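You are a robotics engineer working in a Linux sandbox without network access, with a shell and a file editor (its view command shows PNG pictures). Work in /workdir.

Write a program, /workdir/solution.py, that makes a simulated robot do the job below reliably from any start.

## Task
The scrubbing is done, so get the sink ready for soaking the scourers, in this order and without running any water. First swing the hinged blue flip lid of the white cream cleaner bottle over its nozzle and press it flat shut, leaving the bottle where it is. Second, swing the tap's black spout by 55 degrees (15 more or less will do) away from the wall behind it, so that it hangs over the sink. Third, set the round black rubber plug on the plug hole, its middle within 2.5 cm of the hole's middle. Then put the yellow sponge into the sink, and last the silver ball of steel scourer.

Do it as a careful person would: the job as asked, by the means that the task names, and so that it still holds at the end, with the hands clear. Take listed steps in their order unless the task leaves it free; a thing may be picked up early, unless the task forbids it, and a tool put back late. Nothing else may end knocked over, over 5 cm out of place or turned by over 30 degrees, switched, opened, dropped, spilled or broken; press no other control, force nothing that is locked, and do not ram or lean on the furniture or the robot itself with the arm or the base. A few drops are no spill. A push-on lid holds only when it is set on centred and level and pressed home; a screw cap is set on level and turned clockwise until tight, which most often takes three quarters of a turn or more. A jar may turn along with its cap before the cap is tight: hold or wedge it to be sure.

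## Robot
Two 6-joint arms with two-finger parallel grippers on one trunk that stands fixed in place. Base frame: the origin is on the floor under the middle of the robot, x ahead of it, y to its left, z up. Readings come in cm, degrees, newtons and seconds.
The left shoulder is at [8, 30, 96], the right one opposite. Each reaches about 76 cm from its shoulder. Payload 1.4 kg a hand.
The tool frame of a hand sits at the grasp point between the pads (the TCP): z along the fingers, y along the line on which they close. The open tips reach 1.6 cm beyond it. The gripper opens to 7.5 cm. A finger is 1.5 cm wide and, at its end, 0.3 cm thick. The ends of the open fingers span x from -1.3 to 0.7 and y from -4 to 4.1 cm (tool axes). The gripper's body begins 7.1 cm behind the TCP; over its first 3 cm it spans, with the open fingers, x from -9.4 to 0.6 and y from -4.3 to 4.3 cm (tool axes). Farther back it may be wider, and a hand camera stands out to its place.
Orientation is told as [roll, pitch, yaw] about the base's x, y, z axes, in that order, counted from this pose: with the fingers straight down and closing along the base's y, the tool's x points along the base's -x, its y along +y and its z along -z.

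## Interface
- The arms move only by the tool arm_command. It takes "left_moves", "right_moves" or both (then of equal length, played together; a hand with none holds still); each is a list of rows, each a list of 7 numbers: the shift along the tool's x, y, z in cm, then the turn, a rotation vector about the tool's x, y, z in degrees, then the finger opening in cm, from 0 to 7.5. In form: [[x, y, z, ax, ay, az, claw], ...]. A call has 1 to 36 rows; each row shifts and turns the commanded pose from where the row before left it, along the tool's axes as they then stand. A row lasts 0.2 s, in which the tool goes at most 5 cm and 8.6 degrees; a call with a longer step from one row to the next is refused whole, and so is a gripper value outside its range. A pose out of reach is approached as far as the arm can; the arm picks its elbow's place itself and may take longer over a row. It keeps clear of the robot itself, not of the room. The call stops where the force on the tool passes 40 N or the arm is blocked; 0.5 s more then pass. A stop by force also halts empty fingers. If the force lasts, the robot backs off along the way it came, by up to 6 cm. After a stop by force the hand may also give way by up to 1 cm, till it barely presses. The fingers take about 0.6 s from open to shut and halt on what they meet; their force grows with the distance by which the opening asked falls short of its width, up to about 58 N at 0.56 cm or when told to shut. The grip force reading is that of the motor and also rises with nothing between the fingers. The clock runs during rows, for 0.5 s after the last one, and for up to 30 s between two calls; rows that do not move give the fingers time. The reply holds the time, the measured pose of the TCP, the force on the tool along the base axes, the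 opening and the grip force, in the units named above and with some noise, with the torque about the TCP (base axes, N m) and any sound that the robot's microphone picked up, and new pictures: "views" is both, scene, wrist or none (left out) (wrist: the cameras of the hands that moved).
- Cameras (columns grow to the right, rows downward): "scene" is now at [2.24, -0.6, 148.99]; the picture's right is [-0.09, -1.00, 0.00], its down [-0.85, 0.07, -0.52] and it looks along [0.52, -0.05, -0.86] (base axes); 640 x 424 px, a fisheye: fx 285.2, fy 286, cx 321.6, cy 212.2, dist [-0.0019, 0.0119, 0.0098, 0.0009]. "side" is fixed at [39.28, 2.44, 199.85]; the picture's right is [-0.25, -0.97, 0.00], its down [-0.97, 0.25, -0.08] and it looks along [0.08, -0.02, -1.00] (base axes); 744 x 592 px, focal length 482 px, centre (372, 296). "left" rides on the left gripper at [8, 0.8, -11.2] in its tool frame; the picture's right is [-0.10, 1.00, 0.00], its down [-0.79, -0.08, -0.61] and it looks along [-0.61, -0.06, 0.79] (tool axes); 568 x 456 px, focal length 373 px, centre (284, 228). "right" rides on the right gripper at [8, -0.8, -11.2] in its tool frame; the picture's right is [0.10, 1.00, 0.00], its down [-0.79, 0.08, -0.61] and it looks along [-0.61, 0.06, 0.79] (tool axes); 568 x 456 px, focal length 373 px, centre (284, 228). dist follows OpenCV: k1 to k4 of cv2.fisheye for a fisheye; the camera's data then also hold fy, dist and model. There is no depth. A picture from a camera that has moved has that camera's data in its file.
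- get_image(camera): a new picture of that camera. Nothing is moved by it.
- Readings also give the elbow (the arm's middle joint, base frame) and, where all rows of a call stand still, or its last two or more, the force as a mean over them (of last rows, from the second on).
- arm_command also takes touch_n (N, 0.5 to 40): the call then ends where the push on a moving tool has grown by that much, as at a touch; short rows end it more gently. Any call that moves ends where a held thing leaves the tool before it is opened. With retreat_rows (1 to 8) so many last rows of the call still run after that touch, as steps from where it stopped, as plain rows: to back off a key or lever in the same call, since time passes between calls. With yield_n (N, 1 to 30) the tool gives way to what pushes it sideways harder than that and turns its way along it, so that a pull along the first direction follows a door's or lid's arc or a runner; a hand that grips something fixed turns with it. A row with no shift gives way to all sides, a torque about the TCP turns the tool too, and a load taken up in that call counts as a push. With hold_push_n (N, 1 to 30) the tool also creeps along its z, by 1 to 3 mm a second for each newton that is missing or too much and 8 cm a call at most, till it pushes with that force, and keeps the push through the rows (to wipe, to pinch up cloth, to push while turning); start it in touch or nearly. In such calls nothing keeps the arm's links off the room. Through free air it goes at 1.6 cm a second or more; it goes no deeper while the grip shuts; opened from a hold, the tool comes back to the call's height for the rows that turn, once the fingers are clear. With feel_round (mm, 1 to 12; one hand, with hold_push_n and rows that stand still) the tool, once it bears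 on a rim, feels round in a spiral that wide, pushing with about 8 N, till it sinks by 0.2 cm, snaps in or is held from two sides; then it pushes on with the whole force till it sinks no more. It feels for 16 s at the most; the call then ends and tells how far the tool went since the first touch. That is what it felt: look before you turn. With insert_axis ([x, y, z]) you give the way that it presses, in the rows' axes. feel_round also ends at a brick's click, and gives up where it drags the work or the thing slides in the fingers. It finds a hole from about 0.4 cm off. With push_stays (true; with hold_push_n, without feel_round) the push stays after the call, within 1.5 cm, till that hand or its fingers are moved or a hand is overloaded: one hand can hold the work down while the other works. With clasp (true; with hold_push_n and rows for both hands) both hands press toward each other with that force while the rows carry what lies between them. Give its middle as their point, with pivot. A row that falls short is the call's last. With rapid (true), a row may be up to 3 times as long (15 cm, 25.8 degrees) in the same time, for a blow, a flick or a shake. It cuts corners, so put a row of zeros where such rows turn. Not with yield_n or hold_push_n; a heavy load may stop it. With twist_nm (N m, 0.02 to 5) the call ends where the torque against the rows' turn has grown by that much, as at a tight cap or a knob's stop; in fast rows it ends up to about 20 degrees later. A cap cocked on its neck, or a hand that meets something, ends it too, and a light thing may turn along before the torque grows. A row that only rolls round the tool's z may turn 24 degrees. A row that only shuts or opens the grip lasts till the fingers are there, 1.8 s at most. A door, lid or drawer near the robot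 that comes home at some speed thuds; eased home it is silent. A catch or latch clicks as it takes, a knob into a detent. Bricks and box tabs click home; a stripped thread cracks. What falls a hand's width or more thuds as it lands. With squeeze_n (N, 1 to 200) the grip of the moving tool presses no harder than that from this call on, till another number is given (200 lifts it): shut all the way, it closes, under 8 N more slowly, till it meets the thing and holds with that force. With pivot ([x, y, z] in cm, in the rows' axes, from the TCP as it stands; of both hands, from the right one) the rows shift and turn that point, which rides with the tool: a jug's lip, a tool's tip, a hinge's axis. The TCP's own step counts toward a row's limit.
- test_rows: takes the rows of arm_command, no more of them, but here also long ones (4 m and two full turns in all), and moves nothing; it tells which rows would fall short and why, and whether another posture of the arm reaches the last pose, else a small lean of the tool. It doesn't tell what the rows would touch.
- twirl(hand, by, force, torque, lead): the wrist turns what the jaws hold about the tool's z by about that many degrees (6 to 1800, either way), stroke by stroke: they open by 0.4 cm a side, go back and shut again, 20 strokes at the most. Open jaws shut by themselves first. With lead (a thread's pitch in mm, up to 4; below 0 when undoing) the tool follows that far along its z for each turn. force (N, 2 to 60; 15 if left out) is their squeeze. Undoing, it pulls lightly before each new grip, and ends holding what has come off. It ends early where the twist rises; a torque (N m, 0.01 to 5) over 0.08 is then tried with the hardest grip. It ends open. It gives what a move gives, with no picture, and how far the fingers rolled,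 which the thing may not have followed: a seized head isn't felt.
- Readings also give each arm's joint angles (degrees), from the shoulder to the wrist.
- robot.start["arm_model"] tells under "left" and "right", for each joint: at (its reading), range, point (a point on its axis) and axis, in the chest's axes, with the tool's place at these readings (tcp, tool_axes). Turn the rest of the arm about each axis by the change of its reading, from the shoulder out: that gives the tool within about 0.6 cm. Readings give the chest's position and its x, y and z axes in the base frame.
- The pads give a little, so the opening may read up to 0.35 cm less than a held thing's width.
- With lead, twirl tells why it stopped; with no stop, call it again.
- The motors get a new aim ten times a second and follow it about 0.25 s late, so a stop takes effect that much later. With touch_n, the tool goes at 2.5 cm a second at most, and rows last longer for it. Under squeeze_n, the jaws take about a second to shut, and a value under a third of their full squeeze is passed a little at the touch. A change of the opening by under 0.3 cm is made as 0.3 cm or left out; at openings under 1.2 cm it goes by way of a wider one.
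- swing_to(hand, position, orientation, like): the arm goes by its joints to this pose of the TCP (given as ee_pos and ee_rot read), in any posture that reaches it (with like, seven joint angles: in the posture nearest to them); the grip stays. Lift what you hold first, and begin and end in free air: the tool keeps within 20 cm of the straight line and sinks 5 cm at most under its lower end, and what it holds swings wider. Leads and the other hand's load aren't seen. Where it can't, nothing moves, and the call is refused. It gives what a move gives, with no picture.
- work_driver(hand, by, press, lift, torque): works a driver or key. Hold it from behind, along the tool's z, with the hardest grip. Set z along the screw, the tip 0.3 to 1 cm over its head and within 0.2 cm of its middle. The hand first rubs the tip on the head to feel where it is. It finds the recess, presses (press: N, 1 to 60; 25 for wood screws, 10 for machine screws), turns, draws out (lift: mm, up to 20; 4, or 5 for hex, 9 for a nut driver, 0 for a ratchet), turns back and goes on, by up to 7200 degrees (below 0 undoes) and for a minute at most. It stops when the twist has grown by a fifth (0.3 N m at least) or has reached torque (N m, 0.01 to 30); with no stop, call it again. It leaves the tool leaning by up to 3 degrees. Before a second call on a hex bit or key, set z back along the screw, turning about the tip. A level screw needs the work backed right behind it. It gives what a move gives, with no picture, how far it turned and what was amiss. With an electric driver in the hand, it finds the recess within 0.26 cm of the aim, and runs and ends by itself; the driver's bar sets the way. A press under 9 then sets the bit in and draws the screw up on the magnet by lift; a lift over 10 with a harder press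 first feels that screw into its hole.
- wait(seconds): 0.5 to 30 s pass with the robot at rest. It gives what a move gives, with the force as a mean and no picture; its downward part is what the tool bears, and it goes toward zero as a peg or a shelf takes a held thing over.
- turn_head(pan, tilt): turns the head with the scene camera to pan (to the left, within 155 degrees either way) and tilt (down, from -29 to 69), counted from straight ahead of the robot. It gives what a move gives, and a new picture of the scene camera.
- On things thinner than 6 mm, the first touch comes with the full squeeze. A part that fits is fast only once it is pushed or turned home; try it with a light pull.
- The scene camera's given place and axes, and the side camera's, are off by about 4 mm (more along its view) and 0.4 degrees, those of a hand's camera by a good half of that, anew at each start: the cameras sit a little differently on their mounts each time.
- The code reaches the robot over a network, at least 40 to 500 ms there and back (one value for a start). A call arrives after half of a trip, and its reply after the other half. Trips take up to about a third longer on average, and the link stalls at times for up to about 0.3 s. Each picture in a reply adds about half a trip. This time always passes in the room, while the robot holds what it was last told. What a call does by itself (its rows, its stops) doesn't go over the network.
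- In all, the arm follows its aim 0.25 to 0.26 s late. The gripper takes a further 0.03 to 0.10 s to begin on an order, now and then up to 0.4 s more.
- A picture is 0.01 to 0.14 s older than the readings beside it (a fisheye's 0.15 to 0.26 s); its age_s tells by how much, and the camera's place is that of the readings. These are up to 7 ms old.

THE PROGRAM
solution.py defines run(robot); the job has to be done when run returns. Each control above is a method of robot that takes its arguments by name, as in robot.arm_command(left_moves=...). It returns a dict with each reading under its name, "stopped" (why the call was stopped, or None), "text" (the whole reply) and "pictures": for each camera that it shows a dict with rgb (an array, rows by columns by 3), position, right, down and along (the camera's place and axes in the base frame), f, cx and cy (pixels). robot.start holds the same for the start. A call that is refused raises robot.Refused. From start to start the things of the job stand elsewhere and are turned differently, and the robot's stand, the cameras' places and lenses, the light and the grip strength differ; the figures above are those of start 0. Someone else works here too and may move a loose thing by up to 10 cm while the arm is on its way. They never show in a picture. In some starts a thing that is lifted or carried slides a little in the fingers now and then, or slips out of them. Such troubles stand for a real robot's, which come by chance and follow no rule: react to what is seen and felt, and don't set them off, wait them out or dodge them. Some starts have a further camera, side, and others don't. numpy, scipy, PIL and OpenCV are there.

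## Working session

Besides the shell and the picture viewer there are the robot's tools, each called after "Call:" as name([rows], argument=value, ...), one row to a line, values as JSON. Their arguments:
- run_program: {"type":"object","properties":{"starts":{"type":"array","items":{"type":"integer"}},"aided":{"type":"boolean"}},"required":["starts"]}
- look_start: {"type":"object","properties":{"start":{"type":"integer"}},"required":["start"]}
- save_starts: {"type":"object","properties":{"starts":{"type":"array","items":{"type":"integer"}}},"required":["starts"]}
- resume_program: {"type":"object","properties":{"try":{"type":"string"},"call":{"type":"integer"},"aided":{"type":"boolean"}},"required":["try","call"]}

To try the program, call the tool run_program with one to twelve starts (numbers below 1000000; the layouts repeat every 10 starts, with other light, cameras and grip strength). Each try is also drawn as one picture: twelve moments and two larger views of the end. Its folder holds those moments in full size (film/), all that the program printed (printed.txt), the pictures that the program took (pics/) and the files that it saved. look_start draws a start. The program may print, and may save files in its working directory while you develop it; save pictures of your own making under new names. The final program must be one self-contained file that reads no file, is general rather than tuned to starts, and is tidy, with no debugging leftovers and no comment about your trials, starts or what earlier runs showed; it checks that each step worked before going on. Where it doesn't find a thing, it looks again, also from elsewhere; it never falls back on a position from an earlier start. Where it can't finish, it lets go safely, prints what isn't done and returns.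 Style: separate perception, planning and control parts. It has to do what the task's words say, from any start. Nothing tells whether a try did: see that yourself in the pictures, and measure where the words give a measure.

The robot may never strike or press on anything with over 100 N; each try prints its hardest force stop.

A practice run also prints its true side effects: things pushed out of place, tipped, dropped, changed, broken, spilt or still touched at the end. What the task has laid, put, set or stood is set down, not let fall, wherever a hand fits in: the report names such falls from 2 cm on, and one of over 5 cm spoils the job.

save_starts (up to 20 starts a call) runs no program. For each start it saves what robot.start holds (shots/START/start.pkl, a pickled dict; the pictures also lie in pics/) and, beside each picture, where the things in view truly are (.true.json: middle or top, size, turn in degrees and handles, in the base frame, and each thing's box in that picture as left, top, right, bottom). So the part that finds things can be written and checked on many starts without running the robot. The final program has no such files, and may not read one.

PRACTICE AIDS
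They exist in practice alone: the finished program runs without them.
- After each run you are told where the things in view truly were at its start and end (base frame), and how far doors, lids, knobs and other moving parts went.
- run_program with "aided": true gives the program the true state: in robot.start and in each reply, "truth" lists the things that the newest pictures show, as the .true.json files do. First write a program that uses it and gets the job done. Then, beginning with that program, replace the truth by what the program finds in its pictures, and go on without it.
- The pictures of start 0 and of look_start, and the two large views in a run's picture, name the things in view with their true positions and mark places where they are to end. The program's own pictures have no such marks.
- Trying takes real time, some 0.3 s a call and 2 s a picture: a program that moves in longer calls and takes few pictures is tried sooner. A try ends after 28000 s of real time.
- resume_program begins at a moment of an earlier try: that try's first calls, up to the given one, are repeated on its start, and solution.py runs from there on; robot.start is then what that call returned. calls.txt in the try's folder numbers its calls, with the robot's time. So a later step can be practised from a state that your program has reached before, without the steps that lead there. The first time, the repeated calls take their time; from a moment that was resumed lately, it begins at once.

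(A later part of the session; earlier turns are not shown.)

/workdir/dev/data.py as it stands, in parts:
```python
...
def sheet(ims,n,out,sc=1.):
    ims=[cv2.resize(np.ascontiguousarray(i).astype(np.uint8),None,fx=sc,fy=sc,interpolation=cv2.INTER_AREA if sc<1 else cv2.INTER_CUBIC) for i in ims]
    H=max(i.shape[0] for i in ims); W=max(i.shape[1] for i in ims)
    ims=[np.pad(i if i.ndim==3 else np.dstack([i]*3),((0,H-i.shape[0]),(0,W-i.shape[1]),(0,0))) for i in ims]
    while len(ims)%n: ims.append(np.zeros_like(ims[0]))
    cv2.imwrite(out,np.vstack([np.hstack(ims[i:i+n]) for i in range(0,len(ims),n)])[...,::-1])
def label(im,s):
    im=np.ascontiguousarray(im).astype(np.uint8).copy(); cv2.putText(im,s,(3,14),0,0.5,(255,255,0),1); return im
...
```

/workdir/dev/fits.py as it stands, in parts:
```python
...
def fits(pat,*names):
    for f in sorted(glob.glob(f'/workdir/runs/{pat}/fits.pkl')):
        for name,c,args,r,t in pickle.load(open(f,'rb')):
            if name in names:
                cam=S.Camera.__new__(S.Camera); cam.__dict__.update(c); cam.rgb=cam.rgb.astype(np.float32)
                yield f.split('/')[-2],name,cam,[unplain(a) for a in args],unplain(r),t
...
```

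```bash
cd /workdir && cat src/30_perception.py
```

```text
# ======================================================================================
# Perception: each finder lays a model over a picture and looks for the place where it fits best
# ======================================================================================

def search(score, guess, spans, steps, rounds=7, cloud=160):
    """The best parameters near a guess, and their score: first a grid, then a shrinking cloud."""
    ticks = [g + np.arange(-(span // step), span // step + 1) * step for g, span, step in zip(guess, spans, steps)]
    tried = np.stack(np.meshgrid(*ticks), axis=-1).reshape(-1, len(guess))
    scores = np.concatenate([score(part) for part in np.array_split(tried, 1 + len(tried) // 4000)])
    middle, spread = tried[np.argmax(scores)], np.diag(np.square(steps, dtype=float))
    random = np.random.default_rng(0)
    for _ in range(rounds):
        tried = np.vstack([middle, random.multivariate_normal(middle, spread, cloud)])
        elite = tried[np.argsort(score(tried))[-cloud // 7:]]
        spread = (elite - middle).T @ (elite - middle) / len(elite) + 0.1 * spread
        middle = elite.mean(axis=0)
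    return middle, float(score(middle[None])[0])


def leaning(offsets, leans):
    """Offsets, tipped by small angles about x and y: the hand is never quite as level as it reads."""
    turns = np.radians(np.pad(leans, ((0, 0), (0, 1))))
    return offsets + np.cross(turns[:, None], offsets)


def lean_cost(leans):
    return np.sum((leans / 40.0) ** 2, axis=-1)


def brightness(camera, blur=0.8):
    return np.log(cv2.GaussianBlur(camera.rgb.mean(axis=2), (0, 0), blur) + 12.0)


def blueness(camera):
    """From -1 to 1: how much each pixel looks like the cap's blue plastic."""
    red, _, blue = np.moveaxis(cv2.GaussianBlur(camera.rgb, (0, 0), 0.6), -1, 0)
    return np.clip(((blue - red) / (blue + red + 25.0) - 0.19) / 0.06, -1.0, 1.0)


def sponginess(camera):
    """From -1 to 1: how much each pixel looks like the yellow sponge, and not the green cloth."""
    rgb = cv2.GaussianBlur(camera.rgb, (0, 0), 0.8) + 4.0
    red, yellow = np.log(rgb[..., 0] / rgb[..., 1]), np.log(rgb[..., 1] / rgb[..., 2])
    grey = (rgb.min(axis=2) > 40) & (rgb.max(axis=2) < 245) & (np.abs(yellow) < 0.35)
    if grey.any():
        red, yellow = red - np.median(red[grey]), yellow - np.median(yellow[grey])
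    vivid = (yellow > 0.5) & (rgb[..., 1] > 40)
    greenest = np.percentile(red[vivid], 15) if vivid.any() else 0.0
    limit = greenest + 0.08 if greenest < -0.1 else -0.15
    return np.clip(np.minimum.reduce([(red - limit) / 0.03, (0.2 - red) / 0.03, (yellow - 0.38) / 0.1]), -1, 1)


def coolness(camera):
    """Higher where the colour is bluer; the steel of the sink is a warm grey."""
    rgb = cv2.GaussianBlur(camera.rgb, (0, 0), 1.2) + 10.0
    return np.log(rgb[..., 2] / rgb[..., 0]) / 0.08


def roughness(camera, grain):
    """How much the picture varies in all directions at once, at about this many pixels."""
    image = brightness(camera, grain / 2)
    dx, dy = (cv2.Sobel(image, cv2.CV_32F, *order) * grain / 8 for order in ((1, 0), (0, 1)))
    xx, xy, yy = (cv2.GaussianBlur(v, (0, 0), 1.5 * grain) for v in (dx * dx, dx * dy, dy * dy))
    return 0.5 * np.log(np.maximum((xx + yy) / 2 - np.hypot((xx - yy) / 2, xy), 0.0) + 1e-5)


def seen_mean(camera, pixels, values):
    """The mean over the last axis of those values whose pixels are in sight."""
    seen = camera.sees(pixels)
    return np.sum(values * seen, axis=-1) / np.maximum(seen.sum(axis=-1), 0.6 * seen.shape[-1])


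def mean_at(camera, image, points):
    pixels = camera.project(points)
    return np.sum(sample(image, pixels), axis=-1) / pixels.shape[-2]


def across_rim(camera, image, rims, width):
    """The pixels of closed rims, and how much the image rises outward across them."""
    pixels = camera.project(rims)
    along = np.roll(pixels, -1, axis=-2) - np.roll(pixels, 1, axis=-2)
    out = along[..., ::-1] * [1, -1] / (np.linalg.norm(along, axis=-1, keepdims=True) + 1e-9)
    out *= width * np.sign(np.sum(out * (pixels - pixels.mean(axis=-2, keepdims=True)), (-2, -1), keepdims=True))
    return pixels, sample(image, pixels + out) - sample(image, pixels - out)


def ball_rims(camera, middles, scale=1.0, count=40):
    """The outline of the scourer, a flattened ball, as the camera sees it at each place."""
    radii = scale * np.array([SCOURER_RADIUS, SCOURER_RADIUS, SCOURER_SEEN_HEIGHT / 2])
    eye = (camera.position - middles) / radii
    far = np.linalg.norm(eye, axis=-1, keepdims=True)
    side = np.cross(eye, UP + [1e-3, 0, 0])
    side /= np.linalg.norm(side, axis=-1, keepdims=True)
    ring = circle(1.0, 0.0, count)[:, :2] @ np.stack([side, np.cross(eye / far, side)], axis=-2)
    size = np.sqrt(np.maximum(1 - 1 / far ** 2, 0.0))
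    return middles[:, None] + radii * ((eye / far ** 2)[:, None] + size[:, None] * ring)


class Silhouette:
    """Scores filled outlines by the evidence that they cover."""

    def __init__(self, camera, evidence, middle, radius):
        self.camera = camera
        pixel, reach = camera.project(middle), radius * camera.pixels_per_cm(middle)
        self.corner = np.clip(pixel - reach, 0, np.array(camera.shape[::-1]) - 2).astype(int)
        end = np.maximum(pixel + reach, self.corner + 2).astype(int)
        window = np.s_[self.corner[1]:end[1], self.corner[0]:end[0]]
        self.zoom = max(1, round(12 / camera.pixels_per_cm(middle)))
        self.evidence = cv2.resize(np.float32(evidence * ~camera.hidden)[window], None, fx=self.zoom, fy=self.zoom)
        self.support = np.maximum(self.evidence, 0)
        self.total = float(self.support.sum()) + 1.0

    def _mask(self, patches):
        mask = np.zeros(self.evidence.shape, np.uint8)
        for patch in patches:
            pixels = np.clip((self.camera.project(patch) - self.corner + 0.5) * self.zoom - 0.5, -2000, 2000)
            for polygon in np.round(pixels * 16).astype(np.int32).reshape(-1, *pixels.shape[-2:]):
                cv2.fillPoly(mask, [polygon], 1, shift=4)
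        return mask

    def score(self, patches, mirrored=()):
        """The share of the evidence that is covered, less what is covered and speaks against it.

        The mirrored patches are where steel may show a reflection: they can only add to the share.
        """
        mask = self._mask(patches)
        covered = cv2.mean(self.evidence, mask)[0] * cv2.countNonZero(mask)
        if mirrored:
            mask = self._mask(mirrored) & ~mask
            covered += 0.85 * cv2.mean(self.support, mask)[0] * cv2.countNonZero(mask)
        return covered / self.total

    def agreement(self, patches):
        """From -1 to 1: the mean evidence under what is in sight of the outline."""
        return cv2.mean(self.evidence, self._mask(patches) & (self.evidence != 0))[0]


def walls(camera, bottom, top):
    """The side faces, between two rings of points, that are turned toward the camera."""
    faces = np.stack([bottom, top, np.roll(top, -1, axis=0), np.roll(bottom, -1, axis=0)], axis=1)
    outward = np.cross(faces[:, 3] - faces[:, 0], faces[:, 1] - faces[:, 0])
    return faces[np.sum(outward * (camera.position - faces[:, 0]), axis=-1) > 0]


def fit_fingers(camera, pose, gap):
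    """How far a hand's camera sits from where it is told to be, in the tool frame, or None."""
    axes, image = tool_axes(pose), brightness(camera)
    share = np.linspace(0.0, len(FINGER_OUTLINE) - 1.0, 30)
    outline = np.stack([np.interp(share, np.arange(len(FINGER_OUTLINE)), v) for v in FINGER_OUTLINE.T], axis=-1)
    fingers = (outline + [0, gap / 2, 0]) * np.array([[[1, -1, 1]], [[1, 1, 1]]])

    def score(shifts, width):
        pixels, rise = across_rim(camera, image, pose[:3] + (fingers - shifts[:, None, None]) @ axes.T, width)
        return np.tanh(rise[..., 1:-1]).mean(axis=(1, 2))

    shift, _ = search(partial(score, width=4.0), np.zeros(3), [0.9] * 3, [0.15] * 3, rounds=2)
    shift, quality = search(partial(score, width=1.2), shift, [0] * 3, [0.08] * 3)
    return shift if quality > 0.3 else None


def finger_mask(camera, pose, gap):
    """The pixels that a hand's own fingers and body cover."""
    outline = np.vstack([FINGER_OUTLINE, [(1.0, 3.0, -5.5), (1.0, 3.0, -7.0), (-4.5, 0.0, -6.0)]]) + [0, gap / 2, 0]
    body = np.array([(1.2, -9, -5.4), (1.2, 9, -5.4), (1.2, 9, -10.5), (1.2, -9, -10.5)])
    mask = np.zeros(camera.shape, np.uint8)
    for points in (outline, outline * [1, -1, 1], body):
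        cv2.fillPoly(mask, [np.int32(camera.project(pose[:3] + points @ tool_axes(pose).T))], 1)
    return cv2.dilate(mask, np.ones((9, 9), np.uint8)) > 0


def sphere_mask(camera, centres, radii):
    mask = np.zeros(camera.shape, np.uint8)
    for centre, radius in zip(centres, radii):
        cv2.circle(mask, np.int32(camera.project(centre)), int(radius * camera.pixels_per_cm(centre)), 1, -1)
    return mask > 0


def find_unit(camera):
    """The sink unit, by the dark inside of its bowl's rim and by its spout; or None."""
    image = brightness(camera, 1.2)
    grid = np.stack(np.meshgrid(np.arange(-25, 25, 0.1), np.arange(-25, 25, 0.1), [COUNTER_Z - 0.4]), axis=-1)
    rim = grid[np.abs(Kitchen(np.zeros(3), 0.0).past_rim(grid)) < 0.05]
    rim = rim[np.argsort(bearing(rim))][::len(rim) // 44]

    def score(tried, width):
        rims = rim @ turn_z(tried[:, 2]).transpose(0, 2, 1) + tried[:, None] * [1, 1, 0]
        pixels, rise = across_rim(camera, image, rims, width)
        return seen_mean(camera, pixels, np.tanh(rise / 0.3))

    guesses = [search(partial(score, width=5.0), [x, y, 0.0], [7.5, 10.5, 30], [1.5, 1.5, 6], rounds=2)
               for x, y in product((43, 58, 73), (-44, -23, -2, 19))]
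    for guess, _ in sorted(guesses, key=lambda found: -found[1]):
        best, quality = search(partial(score, width=2.5), guess, [0, 0, 0], [0.6, 0.6, 2])
        kitchen = Kitchen(np.array([*best[:2], DRAIN_Z]), best[2])
        kitchen.spout = find_spout(camera, kitchen) if quality > 0.3 else None
        if kitchen.spout:
            return kitchen
    return None


def find_spout(camera, kitchen):
    """The spout, by its dark arch in front of the tiles; or None."""
    image, tap = brightness(camera), kitchen.from_unit(TAP_AT)
    line = Spout(np.zeros(3), 0.0).line(19)
    line = np.vstack([np.linspace(line[0], line[1], 6)[1:-1], line[1:-1], line[-1:] + UP])

    def score(tried):
        pixels = camera.project(line @ turn_z(tried[:, 2]).transpose(0, 2, 1) + tried[:, None] * [1, 1, 0])
        along = np.gradient(pixels, axis=1)
        side = along[..., ::-1] * [1, -1] / (np.linalg.norm(along, axis=-1, keepdims=True) + 1e-9)
        flanks = [sample(image, pixels + s * side) for s in (-6.0, -2.5, 2.5, 6.0)]
        ridge = np.minimum(flanks[0], flanks[3]) - (flanks[1] + flanks[2] + sample(image, pixels)) / 3
        off_tap = np.sum((tried[:, :2] - tap[:2]) ** 2, axis=1)
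        return seen_mean(camera, pixels, np.tanh(ridge / 1.2)) - off_tap / 10

    best, quality = search(score, [*tap[:2], kitchen.yaw - 150.0], [1.5, 1.5, 70], [0.5, 0.5, 2.5])
    return Spout(np.array([*best[:2], 0.0]), best[2]) if quality > 0.35 else None


def fit_nozzle(camera, spout):
    """The middle of the nozzle as a hand's camera has it, or None."""
    image, middle = brightness(camera), spout.nozzle(np.mean(NOZZLE_Z))
    side = heading(bearing(middle - camera.position) + 90.0)
    half = (NOZZLE_Z[1] - NOZZLE_Z[0]) / 2

    def band(radius, low, high):
        edge = np.linspace(low, high, 10)[:, None] * UP
        return np.vstack([edge + radius * side, edge[::-1] - radius * side])

    def score(tried, width):
        def rise(offsets):
            pixels, values = across_rim(camera, image, tried[:, None, :3] + leaning(offsets, tried[:, 3:]), width)
            return pixels, np.tanh(values / 0.5)

        mouth, tube = rise(circle(NOZZLE_RADIUS - 0.1, -half, 20)), rise(band(SPOUT_RADIUS, half + 0.5, half + 3.5))
        pixels, sleeve = rise(band(NOZZLE_RADIUS, 0.5 - half, half - 1.0))
        collar = [mean_at(camera, image, tried[:, None, :3] + leaning(circle(0.3, z, 4), tried[:, 3:]))
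                  for z in (half - 0.2, half + 1.8)]
        return (seen_mean(camera, *mouth) + seen_mean(camera, *tube) + seen_mean(camera, pixels, np.abs(sleeve))
                + 0.3 * np.tanh(collar[0] - collar[1])) / 3.3 - lean_cost(tried[:, 3:])

    best, _ = search(partial(score, width=7.0), [*middle, 0, 0], [3.5, 3.5, 2.5, 0, 0], [0.5, 0.35, 0.5, 2, 2], 4)
    best, quality = search(partial(score, width=2.0), best, [0] * 5, [0.3, 0.15, 0.2, 1.5, 1.5])
    return best[:3] if quality > 0.35 else None


def cap_patches(camera, bottle, lean=(0.0, 0.0)):
    """The blue faces of the cap and its lid."""
    ring = circle(CAP_RADIUS, 0.0, 20)
    level = ring @ turn_z(bottle.yaw).T
    across = ring[:, 1:2] * heading(bottle.yaw + 90.0)
    lid = [bottle.on_lid(HINGE_OUT - ring[:, :1], out, bottle.angle) + across - bottle.top
           for out in (0.0, LID_THICKNESS)]
    low, high, inner, outer = bottle.top + leaning(
        np.vstack([level - CAP_HEIGHT * UP, level, *lid]), np.array([lean])).reshape(4, -1, 3)
    return [walls(camera, low, high), walls(camera, inner, outer), inner, outer,
            *([high] if camera.position[2] > bottle.top[2] else [])]


def find_bottle(camera, kitchen):
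    """The cleaner, by its blue cap over a white shoulder and a blue label; or None."""
    blue, image = blueness(camera), brightness(camera)
    white = np.clip((image - np.median(image[image > 3.0])) / 0.2, -1, 1) - np.maximum(blue, 0)

    def score(tried):
        tops = np.pad(tried, ((0, 0), (0, 1)), constant_values=CAP_Z)[:, None]
        near = heading(bearing(camera.position - tops))
        return (mean_at(camera, blue, tops + circle(1.6, 0.0, 8)) + mean_at(camera, blue, tops + 2 * near - UP) / 2
                + mean_at(camera, white, tops + 2.3 * near + circle(1.0, -4.0, 6))
                + mean_at(camera, blue, tops + 2.3 * near + circle(1.2, -10.5, 6)) / 2) / 3

    place, quality = search(score, kitchen.from_unit([-2.0, 22.0, 0.0])[:2], [26, 46], [0.6, 0.6], rounds=2)
    if quality < 0.5:
        return None
    top = np.array([*place, CAP_Z])
    if kitchen.bottle is not None and kitchen.bottle.angle < OPEN_LID:
        return replace(kitchen.bottle, top=top)         # the hinge's side only shows while the lid is wide open
    silhouette = Silhouette(camera, blue, top + UP, 6.0)

    def bottle(v):
        return Bottle(np.array([*v[:2], CAP_Z]), wrap(v[2]), OPEN_LID)

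    return bottle(search(lambda tried: np.array([silhouette.score(cap_patches(camera, bottle(v))) for v in tried]),
                         [*place, 0], [0, 0, 180], [0.3, 0.3, 10], rounds=5, cloud=50)[0])


def fit_bottle(camera, bottle):
    """The cap and the lid's angle as a hand's camera has them, or None."""
    blue = blueness(camera)
    silhouette = Silhouette(camera, blue, bottle.top, 8.0)

    def patches(v):
        return cap_patches(camera, Bottle(v[:3], v[3], max(v[4], 0.0)), v[5:])

    def score(tried):
        return (np.array([silhouette.score(patches(v)) for v in tried])
                - lean_cost(tried[:, 5:]) - ((tried[:, 3] - bottle.yaw) / 100) ** 2)

    ring = circle(CAP_RADIUS - 0.3, -CAP_HEIGHT / 2, 16)
    ring = ring[ring @ (camera.position - bottle.top) > 0]
    lids = [bottle.on_lid(np.array([[1.2], [2.2], [3.2]]), LID_THICKNESS / 2, angle) - bottle.top
            for angle in range(0, 141, 20)]
    neck = 1.8 * heading(bearing(camera.position - bottle.top) + np.array([-50, 0, 50])) - (CAP_HEIGHT + 0.9) * UP

    def rough_score(tops):
        at = partial(mean_at, camera, blue)
        return (2 * at(tops[:, None] + ring) + np.max([at(tops[:, None] + lid) for lid in lids], axis=0)
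                - at(tops[:, None] + neck) - np.sum((tops - bottle.top) ** 2, axis=1) / 50)

    top, _ = search(rough_score, bottle.top, [3] * 3, [0.3] * 3, rounds=2)
    best, _ = search(score, [*top, bottle.yaw, 75, 0, 0], [0, 0, 0, 0, 75, 0, 0],
                     [0.4, 0.4, 0.3, 6, 7.5, 2, 2], rounds=12, cloud=100)
    return Bottle(best[:3], best[3], max(best[4], 0.0)) if silhouette.agreement(patches(best)) > 0.6 else None


def resting_places(camera, kitchen):
    """The points of the unit's top and of the bowl's floor that this camera has in plain sight."""
    grid = np.stack(np.meshgrid(*(np.arange(low + 2, high - 3, 0.6) for low, high in (UNIT_X, UNIT_Y)), [0.0]), axis=-1)
    places = kitchen.from_unit(grid.reshape(-1, 3))
    top, floor = (places[kitchen.past_rim(places) > 0] + COUNTER_Z * UP,
                  places[kitchen.past_rim(places) < -3] + FLOOR_Z * UP)
    past_near_rim = kitchen.past_rim(camera.on_level(camera.project(floor), COUNTER_Z)) < 0
    places = np.vstack([top, floor[past_near_rim]])
    bodies = [(np.linspace(a, b, 6), np.full(6, radius)) for a, b, radius in kitchen.capsules(tuple(SIZES))]
    behind = sphere_mask(camera, *map(np.concatenate, zip(*bodies)))
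    pixels = camera.project(places + 1.5 * UP)
    return places[camera.sees(pixels) & (sample(behind.astype(np.float32), pixels) < 0.5)]


def plug_score(camera, image, tried, width):
    """A dark disc with a sharp rim, and a bright knob over its middle."""
    def at(offsets):
        return tried[:, None, :3] + leaning(offsets, tried[:, 3:])

    pixels, rise = across_rim(camera, image, at(circle(PLUG_RADIUS, 0.3, 36)), width)
    inner = np.median(sample(image, camera.project(at(circle(PLUG_RADIUS - 0.7, 0.4, 12)))), axis=-1)
    knob = mean_at(camera, image, at(circle(KNOB_RADIUS / 2, PLUG_HEIGHT - 0.3, 6)))
    return (0.75 * seen_mean(camera, pixels, np.tanh(rise / 0.5)) + 0.25 * np.tanh(knob - inner)
            - lean_cost(tried[:, 3:]))


def scourer_score(camera, cues, tried):
    """A patch that is rougher and of a cooler grey than its surroundings."""
    middles = tried + SCOURER_HEIGHT / 2 * UP
    inner = camera.project(np.concatenate([ball_rims(camera, middles, s, 12) for s in (0.35, 0.6, 0.85)], axis=1))
    outer = camera.project(ball_rims(camera, middles, 1.25, 20))
    return sum(np.tanh(np.percentile(sample(cue, inner), 30, axis=-1) - np.median(sample(cue, outer), axis=-1))
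               for cue in cues) / len(cues)


def find_plug(camera, kitchen):
    places = resting_places(camera, kitchen)
    tried = np.pad(places, ((0, 0), (0, 2)))
    scores = plug_score(camera, brightness(camera), tried, 2.0)
    return Thing("plug", places[np.argmax(scores)]) if scores.max() > 0.55 else None


def find_scourer(camera, kitchen):
    places = resting_places(camera, kitchen)
    places = places[np.linalg.norm(places - kitchen.drain, axis=1) > DRAIN_RADIUS + 1]
    rgb, image = cv2.GaussianBlur(camera.rgb, (0, 0), 1.0) + 10, brightness(camera, 1.0)
    vivid = np.clip(np.log(rgb.max(axis=2) / rgb.min(axis=2)) - 0.3, 0.0, 0.5)
    dark = np.clip(np.median(image[image > 3.0]) - image - 0.5, 0.0, 0.5)
    scores = scourer_score(camera, (roughness(camera, 1.2) / 1.5, coolness(camera)), places)
    scores -= 3 * mean_at(camera, vivid + dark, places[:, None] + circle(2.0, 2.0, 12))
    return Thing("scourer", places[np.argmax(scores)]) if scores.max() > 0.45 else None


def sponge_patches(camera, sponge, lean=(0.0, 0.0)):
    outline = np.pad(SPONGE_OUTLINE, ((0, 0), (0, 1)))
    outline = (outline[::-1] * [1, -1, 1] if sponge.flipped else outline) @ turn_z(sponge.yaw).T
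    bottom, top = sponge.base + leaning(
        np.vstack([outline, outline + SPONGE_HEIGHT * UP]), np.array([lean])).reshape(2, -1, 3)
    return [walls(camera, bottom, top), top]


def find_sponge(camera, kitchen):
    yellow, places = sponginess(camera), resting_places(camera, kitchen)
    base = places[np.argmax(mean_at(camera, yellow, places[:, None] + np.vstack(
        [circle(radius, SPONGE_HEIGHT, 10) for radius in (1.5, 3.5, 4.5)])))]
    silhouette = Silhouette(camera, yellow, base, 11.0)
    fits = []
    for flipped in (False, True):
        def sponge(v):
            return Thing("sponge", np.array([*v[:2], base[2] + 0.4]), wrap(v[2]), flipped)

        best, score = search(lambda tried: np.array([silhouette.score(sponge_patches(camera, sponge(v))) for v in tried]),
                             [*base[:2], 0], [0.8, 0.8, 180], [0.8, 0.8, 12], rounds=5, cloud=50)
        fits.append((score, sponge(best)))
    score, found = max(fits, key=lambda fit: fit[0])
    return found if score > 0.4 and silhouette.agreement(sponge_patches(camera, found)) > 0.4 else None


def fit_plug(camera, plug, span):
    """First by its darkness; then by the rubber's own shade, which tells it from its shadow."""
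    image, cool = brightness(camera, 1.0), coolness(camera)
    best, _ = search(partial(plug_score, camera, image, width=7.0), [*plug.base, 0, 0],
                     [span, span, min(span, 1.8), 0, 0], [0.3, 0.3, 0.45, 2, 2], rounds=3)
    rubber = camera.project(best[:3] + circle(PLUG_RADIUS - 1.1, DISC_HEIGHT, 24))
    unlike = np.tanh(np.hypot((image - np.median(sample(image, rubber))) / 0.45,
                              (cool - np.median(sample(cool, rubber))) / 2.5))
    disc, knob = circle(PLUG_RADIUS, 0.0, 48), circle(KNOB_RADIUS, PLUG_HEIGHT - KNOB_HEIGHT, 16)
    away = heading(bearing(best[:3] - camera.position))
    for ring, height in ((disc, DISC_HEIGHT), (knob, KNOB_HEIGHT)):
        ring[ring @ away > 0, 2] += height

    def score(tried, width):
        rims = [tried[:, None, :3] + leaning(ring, tried[:, 3:]) for ring in (disc, knob)]
        pixels, rise = across_rim(camera, image, rims[1], width)
        return (seen_mean(camera, *across_rim(camera, unlike, rims[0], width))
                - 0.25 * seen_mean(camera, pixels, np.tanh(rise / 0.5)) - lean_cost(tried[:, 3:]))

    best, _ = search(partial(score, width=3.0), [*best[:3], 0, 0], [1.6, 1.6, 1.6, 0, 0], [0.16, 0.16, 0.2, 2, 2], 4)
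    best, quality = search(partial(score, width=2.0), best, [0] * 5, [0.1, 0.1, 0.1, 1.5, 1.5])
    stem = np.array([(PLUG_HEIGHT - KNOB_HEIGHT) * UP])
    return Thing("plug", best[:3] + (leaning(stem, best[None, 3:]) - stem)[0, 0]) if quality > 0.35 else None


def fit_scourer(camera, scourer, span):
    """Its outline is faint from close by, so the fit keeps the nearer to the guess the smaller the span is."""
    image, cool = brightness(camera, 1.0), coolness(camera)
    cues = (roughness(camera, 2.5) / 1.5, cool)

    def score(tried, width):
        rims = ball_rims(camera, tried + SCOURER_HEIGHT / 2 * UP, count=64)
        pixels, rise = across_rim(camera, image, rims, width)
        edge = np.tanh(np.abs(rise) / 0.3) - np.tanh(2 * across_rim(camera, cool, rims, width + 1)[1])
        return (seen_mean(camera, pixels, edge) + 0.5 * scourer_score(camera, cues, tried)
                - np.sum((tried - scourer.base) ** 2, axis=1) / span ** 3.5)

    best, _ = search(partial(score, width=5.0), scourer.base, [span, span, 1.5], [0.3] * 3, rounds=3)
    best, quality = search(partial(score, width=2.0), best, [0.5] * 3, [0.12] * 3)
    return Thing("scourer", best) if quality > 0.4 + 0.15 * span else None


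def fit_sponge(camera, sponge, span):
    yellow = sponginess(camera)
    silhouette = Silhouette(camera, yellow, sponge.base, 10.0 + span)

    def score(tried):
        outlines = (sponge_patches(camera, replace(sponge, base=v[:3], yaw=v[3]), v[4:]) for v in tried)
        return (np.array([silhouette.score([sides, top], [sides - SPONGE_HEIGHT * UP]) for sides, top in outlines])
                - lean_cost(tried[:, 4:]) / 4)

    best, quality = search(score, [*sponge.base, sponge.yaw, 0, 0], [span, span, 0, 0, 0, 0],
                           [0.7, 0.7, 0.6, 4, 2, 2], rounds=14, cloud=100)
    return replace(sponge, base=best[:3], yaw=best[3], lean=best[4:]) if quality > 0.6 else None


def shows_sponge_at(camera, point):
    """Whether the sponge fills much of what is in sight right round a point."""
    near = sphere_mask(camera, [point], [1.8]) & ~camera.hidden
    return bool(near.any() and np.mean(sponginess(camera)[near] > 0) > 0.3)


def fit_drain(camera, drain):
    """The middle of the plug hole's chrome ring as a hand's camera has it, or None."""
    rough, image = roughness(camera, 2.0), brightness(camera)

    def strainer(tried):
        return (mean_at(camera, rough, tried[:, None, :3] + np.vstack([circle(r, -0.3, 10) for r in (0.8, 1.8)]))
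                - mean_at(camera, rough, tried[:, None, :3] + circle(DRAIN_RADIUS + 1.0, 0.0, 16)))

    def score(tried):
        rims = tried[:, None, :3] + leaning(circle(DRAIN_RADIUS, 0.0, 48), tried[:, 3:])
        pixels, rise = across_rim(camera, image, rims, 1.5)
        return seen_mean(camera, pixels, np.tanh(np.abs(rise) / 0.15)) + 0.2 * strainer(tried) - lean_cost(tried[:, 3:])

    best, quality = search(strainer, drain, [5, 5, 0], [0.4, 0.4, 0.01], rounds=2)
    best, _ = search(score, [*best, 0, 0], [1.5, 1.0, 1.6, 0, 0], [0.12, 0.12, 0.2, 2, 2])
    return best[:3] if quality > 0.7 else None


FINDERS = {"plug": find_plug, "sponge": find_sponge, "scourer": find_scourer}
FITTERS = {"plug": fit_plug, "sponge": fit_sponge, "scourer": fit_scourer}
```

```bash
cd /workdir && ls runs | tail -30 && cat dev/g1.py && python dev/g1.py 'runs/019*' 'sponge' && python dev/g1.py 'runs/019*' 'plug' && cat dev/fits.py
```

```text
008_start8
009_start0
009_start3
010_start3
011_start3
012_start3
012_start5
013_start3
014_start0
014_start3
014_start4
014_start9
015_start1
015_start3
015_start9
016_start1
016_start9
017_start1
017_start2
017_start3
017_start9
018_start100
018_start103
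018_start106
018_start109
019_start110
019_start112
019_start113
019_start116
019_start119
import re,glob,sys
for f in sorted(glob.glob(f'/workdir/runs/{sys.argv[1]}/log.txt')):
    L=[re.sub(' +',' ',l).replace('[ ','[').replace(' ]',']') for l in open(f).read().split('\n')]
    for i,l in enumerate(L[:-2]):
        if re.search('fit_(%s)'%sys.argv[2],l) and re.search(r'grip (\d\d|[3-9])',L[i+1]):
            gaps=[]
            for m in L[i+1:i+9]:
                if 'Starting' in m or 'plan_place' in m: gaps.append('FAIL' if 'Starting' in m else 'ok'); break
                g=re.search(r'gap (\S+) grip (\S+)',m); gaps.append(g[1]+'/'+g[2] if g else m.split('->')[1].split()[0])
            p=re.search(r'\] (\w)\w+ (\[.*?\]) short (\[.*?\])',L[i-1]); p2=re.search(r'short (\[.*?\])',L[i+1]); 
            prev=[x for x in L[i-4:i] if 'fit_' in x][-1]
            print(f[23:26],l.split()[0],l.split()[1][4:],p[1],p[2],p[3],'used',prev.split('-> ')[1].split(' q=')[0],'now',l.split('-> ')[1].split(' q=')[0],'closed',p2[1],*gaps)
import sys; sys.path.insert(0,'/workdir/dev')
from data import *
S=lib()
def unplain(x):
    if isinstance(x,tuple) and len(x)==2 and isinstance(x[0],str) and x[0] in('Thing','Bottle','Spout','Kitchen'):
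        return getattr(S,x[0])(**{k:unplain(v) for k,v in x[1].items()})
    if isinstance(x,dict): return {k:unplain(v) for k,v in x.items()}
    return x
def fits(pat,*names):
    for f in sorted(glob.glob(f'/workdir/runs/{pat}/fits.pkl')):
        for name,c,args,r,t in pickle.load(open(f,'rb')):
            if name in names:
                cam=S.Camera.__new__(S.Camera); cam.__dict__.update(c); cam.rgb=cam.rgb.astype(np.float32)
                yield f.split('/')[-2],name,cam,[unplain(a) for a in args],unplain(r),t
def draw(run,name,c,args,f,t,zoom=1):
    im=cv2.resize(c.rgb.astype(np.uint8),None,fx=zoom,fy=zoom,interpolation=cv2.INTER_CUBIC)
    def dots(P,col=(255,0,0)):
        for a in c.project(np.asarray(P)).reshape(-1,2): cv2.circle(im,tuple(int(round((v+.5)*zoom-.5)) for v in a),1,col,-1)
    if f is not None:
        if name.endswith('plug'): dots(f.base+S.circle(2.9,.3)); dots(f.base+S.circle(.92,2.65,10))
        if name.endswith('scourer'): dots(S.ball_rims(c,f.base[None]+[0,0,1.7]))
        if name.endswith('sponge'): [dots(x) for x in S.sponge_patches(c,f,f.lean)]
        if name.endswith('drain'): dots(f+S.circle(3.6))
        if name.endswith('nozzle'): dots(f+S.circle(1.3,-4.25,12)); dots(f+S.circle(1.4,4.25,12))
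        if name.endswith('bottle'): [dots(x) for x in S.cap_patches(c,f)]
        if name.endswith('spout'): dots(f.line(19))
    return im
if __name__=='__main__':
    ims=[]
    for x in fits(sys.argv[1],*sys.argv[2].split(',')):
        lo,hi=(float(v) for v in (sys.argv[3].split(',') if len(sys.argv)>3 else (0,1e9)))
        if lo<=x[5]<=hi: ims.append(label(draw(*x)[:330],f'{x[0]} {x[1]} {x[5]:.0f}'))
    sheet(ims[:20],4,'/workdir/tmp/m.png',0.85)
```

```bash
cd /workdir && python dev/g1.py '019*' 'sponge' && python dev/g1.py '019*' 'plug' && python dev/fits.py '019_start112' fit_sponge 0,420
```

```text
110 [205] sponge r [56.33 4.44 88.75 30.73 42.2] [-0.11 0.19 -0.31] used [58.65 8.34 86.1] yaw 1 now [59.28 8.61 86.13] yaw -0 closed [-0.35 0.07 -0.73] 1.67/8.7 1.67/7.7 0.2/11.8 True ok
112 [178] sponge r [60.91 4.93 88.88 30.25 50.8] [-0.04 0.16 -0.21] used [63.36 8.76 86.33] yaw 0 now [63.7 8.55 86.4] yaw -0 closed [-0.94 -0.14 -1.25] 0.17/23.4 0.15/21.9 FAIL
112 [212] sponge r [58.55 8.57 89.05 20.26 51.] [-0.21 0.19 -0.19] used [62.09 11.21 86.36] yaw -24 now [62.54 11.15 86.39] yaw -23 closed [-0.82 -0.23 -0.88] 0.35/11.9 0.2/28.4 FAIL
112 [248] sponge r [59.87 9.4 89.12 22.08 54.1] [-0.14 0.11 -0.27] used [63.29 12.23 86.34] yaw -19 now [64.07 12.44 86.32] yaw -19 closed [-0.57 -0.17 -1.] 0.28/12.2 0.28/12.2 FAIL
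112 [282] sponge r [60.83 4.54 88.93 26.14 51.] [-0.11 0.12 -0.28] used [63.41 8.18 86.36] yaw -3 now [63.74 7.84 86.4] yaw -6 closed [-0.74 -0.23 -1.25] 0.03/50.3 FAIL
112 [317] sponge r [60.14 8.67 89.46 26.6 51.2] [-0.16 0.2 -0.25] used [63.96 10.69 86.06] yaw 161 F now [62.85 11.48 86.66] yaw 179 F closed [-0.49 -0.04 -0.76] 0.1/28.6 FAIL
112 [351] sponge r [61.83 5.1 88.87 29.27 51.2] [0.1 0.12 -0.2] used [64.36 8.92 86.38] yaw 2 now [64.63 8.48 86.43] yaw -2 closed [-0.5 -0.02 -0.68] 1.65/8.9 1.65/8.5 0.0/4.5 0.0/4.5 False FAIL
112 [394] sponge r [62.76 4.74 88.98 38.46 54.1] [0.12 -0.19 -0.25] used [64.88 8.51 86.37] yaw 8 now [65.38 8.95 86.37] yaw 7 closed [-0.44 -0.55 -1.05] 0.33/9.9 0.33/9.8 FAIL
112 [431] sponge r [65.69 2.82 88.9 39.15 57.3] [0. -0.17 -0.32] used [67.64 6.63 86.39] yaw 8 now [68.38 7.34 86.39] yaw 8 closed [-0.61 -0.47 -1.21] 0.38/12.8 0.38/12.5 FAIL
113 [187] sponge r [61.39 1.19 91.18 42.7 48.2] [-0.25 0.01 -0.33] used [63.39 4.47 88.69] yaw -175 now [63.56 4.8 88.55] yaw -171 closed [-0.46 -0.41 -0.61] 0.0/31.8 FAIL
113 [222] sponge r [58.61 -7.51 88.62 44.6 41.3] [1.29 0.8 1.99] used [61.66 -2.63 88.46] yaw 11 now [61.56 -2.66 88.44] yaw 11 closed [0.54 0.55 1.68] 1.52/8.6 1.52/8.6 1.41/11.6 True ok
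116 [315] sponge r [55.62 10.35 89.67 31.36 51.1] [0.03 0.3 -0.27] used [58. 14.42 87.28] yaw 3 now [58.53 14.36 87.18] yaw 2 closed [-0.56 -0.05 -1.15] 0.26/21.1 0.24/21.3 FAIL
116 [354] sponge r [53.06 12.76 90.48 36.22 48.3] [0.1 0.14 -0.36] used [55.49 16.69 87.21] yaw 3 now [55.95 16.64 87.28] yaw 5 closed [-0.3 -0.03 -0.54] 0.0/27.7 FAIL
116 [390] sponge r [55.7 6.28 89.73 57.78 51.3] [0.27 0.03 -0.29] used [56.71 10.69 87.39] yaw 25 now [56.81 10.71 87.36] yaw 27 closed [-0.45 -0.31 -1.06] 0.0/48.0 FAIL
116 [428] sponge r [51.41 8.82 89.55 36.83 42.1] [0.12 0.22 -0.22] used [53.46 13.02 87.23] yaw 9 now [54.02 12.9 87.1] yaw 9 closed [-0.3 0.04 -0.75] 1.6/8.7 1.6/9.0 0.12/11.5 True ok
119 [239] sponge l [61.18 15.89 88.55 15.64 36.4] [0.1 0.19 -0.16] used [65.31 14.36 85.92] yaw 27 now [66.44 14.57 85.92] yaw 29 closed [0.05 0.04 0.04] 1.27/8.4 1.27/8.8 1.09/9.7 True ok
119 [293] sponge r [54.56 4.77 87.69 47.87 39.1] [-0.01 0.15 -0.17] used [56.47 8.95 84.41] yaw 8 now [56.47 9.38 84.59] yaw 11 closed [-0.54 -0.26 -1.03] 0.82/7.7 0.34/18.0 0.34/18.0 FAIL
119 [330] sponge r [54.73 6.26 87.12 40.44 38.8] [0.2 0.24 -0.23] used [57.33 10.27 84.8] yaw 1 now [57.42 10.55 84.73] yaw 4 closed [0.01 0.02 -0.26] 2.02/9.3 2.02/9.0 2.01/9.6 True ok
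110 [150] plug r [34.16 -1.07 88.83 46.6 30.1] [0.12 0.1 0.12] used [34.49 -0.75 85.75] yaw 0 now [34.71 -0.31 85.45] yaw 0 closed [-0.07 -0.12 0.05] 1.77/22.2 1.77/22.5 1.77/22.7 ok
112 [130] plug r [44.19 1.05 89.31 38.3 33.] [-0.15 0.12 -0.17] used [44.28 1.36 85.94] yaw 0 now [44.61 1.43 85.7] yaw 0 closed [-0.19 0.08 -0.13] 1.77/24.5 1.77/24.3 1.77/24.6 ok
113 [137] plug r [47.45 -0.62 90.38 49.3 32.9] [-0.09 -0.05 -0.13] used [47.56 -0.44 87.05] yaw 0 now [47.23 -0.61 87.08] yaw 0 closed [-0.08 -0.06 -0.11] 1.72/21.8 1.72/21.2 1.72/21.6 ok
116 [135] plug r [46.99 18.84 90.34 63.97 51.2] [0.17 -0.12 -0.26] used [47.29 18.99 86.88] yaw 0 now [47.25 18.62 86.9] yaw 0 closed [-0.08 -0.37 -0.45] 0.0/17.8 FAIL
116 [164] plug r [46.94 18.78 90.51 63.89 51.4] [0.02 -0.11 -0.4] used [47.09 18.94 86.91] yaw 0 now [47.11 18.77 86.88] yaw 0 closed [-0.13 -0.24 -0.59] 0.0/5.5 FAIL
116 [222] plug r [46.4 19.03 90.16 64.24 51.] [0.24 -0.11 -0.1] used [46.77 19.19 86.86] yaw 0 now [46.72 18.99 86.9] yaw 0 closed [0.15 -0.15 -0.04] 1.55/22.7 1.55/22.6 0.0/5.8 0.0/5.7 FAIL
116 [258] plug r [45.51 18.83 90.36 64.5 47.9] [0.2 0.19 -0.28] used [45.84 19.29 86.88] yaw 0 now [45.83 19.03 86.92] yaw 0 closed [0.05 0.01 -0.2] 1.57/23.5 1.57/23.8 1.57/23.1 ok
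119 [145] plug r [48.94 8.76 88.76 42.05 32.8] [0.08 -0. -0.18] used [49.24 8.96 85.38] yaw 0 now [49.24 9.12 85.4] yaw 0 closed [0.01 -0.02 0.07] 1.77/21.9 1.77/22.1 1.77/21.9 ok
```

View /workdir/tmp/m.png

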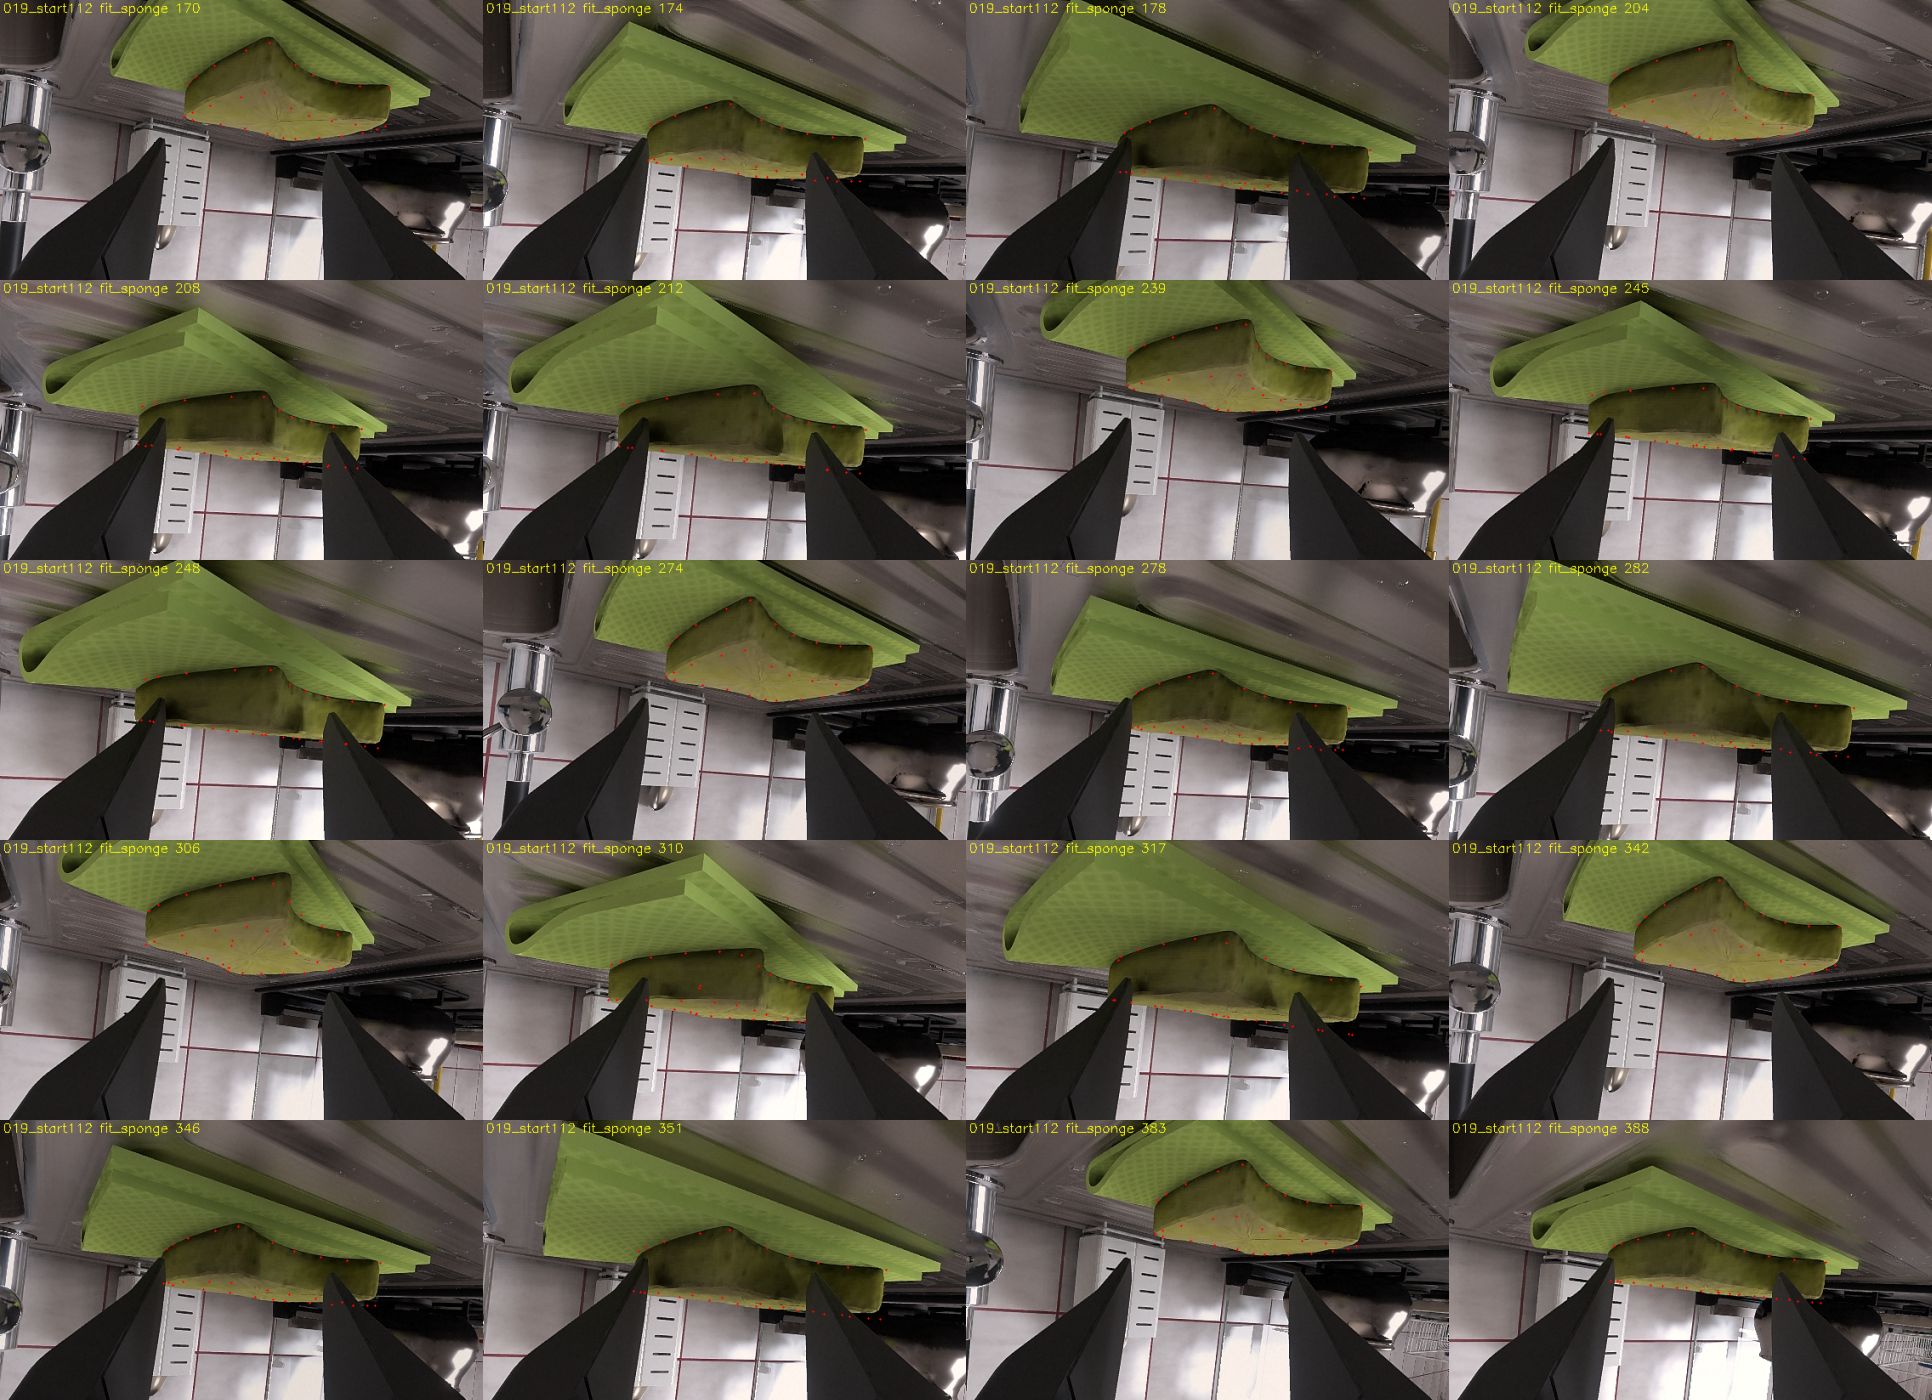

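```bash
cd /workdir && cat > dev/h1.py <<'E'
import sys; sys.path.insert(0,'/workdir/dev')
from fits import *
ims=[]
for x in fits(sys.argv[1],'shows_sponge_at'):
    ims.append(label(x[2].rgb.astype(np.uint8),f'{x[0]} {x[5]:.0f} {x[4]}'))
sheet(ims[:12],4,'/workdir/tmp/m.png',0.8)
E
python dev/h1.py '019*'; grep -n "" runs/019_start112/calls.txt | sed -n 60,90p
```

```text
60:60 143.5 s arm_command
61:61 145.4 s arm_command
62:62 146.8 s arm_command
63:63 148.3 s arm_command
64:64 149.8 s arm_command
65:65 153.1 s arm_command
66:66 154.6 s arm_command
67:67 156.4 s arm_command
68:68 156.6 s get_image
69:69 162.4 s arm_command
70:70 162.6 s get_image
71:71 170.0 s arm_command
72:72 170.2 s get_image
73:73 173.8 s arm_command
74:74 173.9 s get_image
75:75 177.5 s arm_command
76:76 177.7 s get_image
77:77 185.4 s arm_command
78:78 186.7 s arm_command
79:79 186.9 s get_image
80:80 188.7 s arm_command
81:81 195.5 s arm_command
82:82 195.6 s get_image
83:83 203.7 s arm_command
84:84 203.9 s get_image
85:85 207.9 s arm_command
86:86 208.0 s get_image
87:87 211.9 s arm_command
88:88 212.0 s get_image
89:89 219.8 s arm_command
90:90 221.1 s arm_command
```

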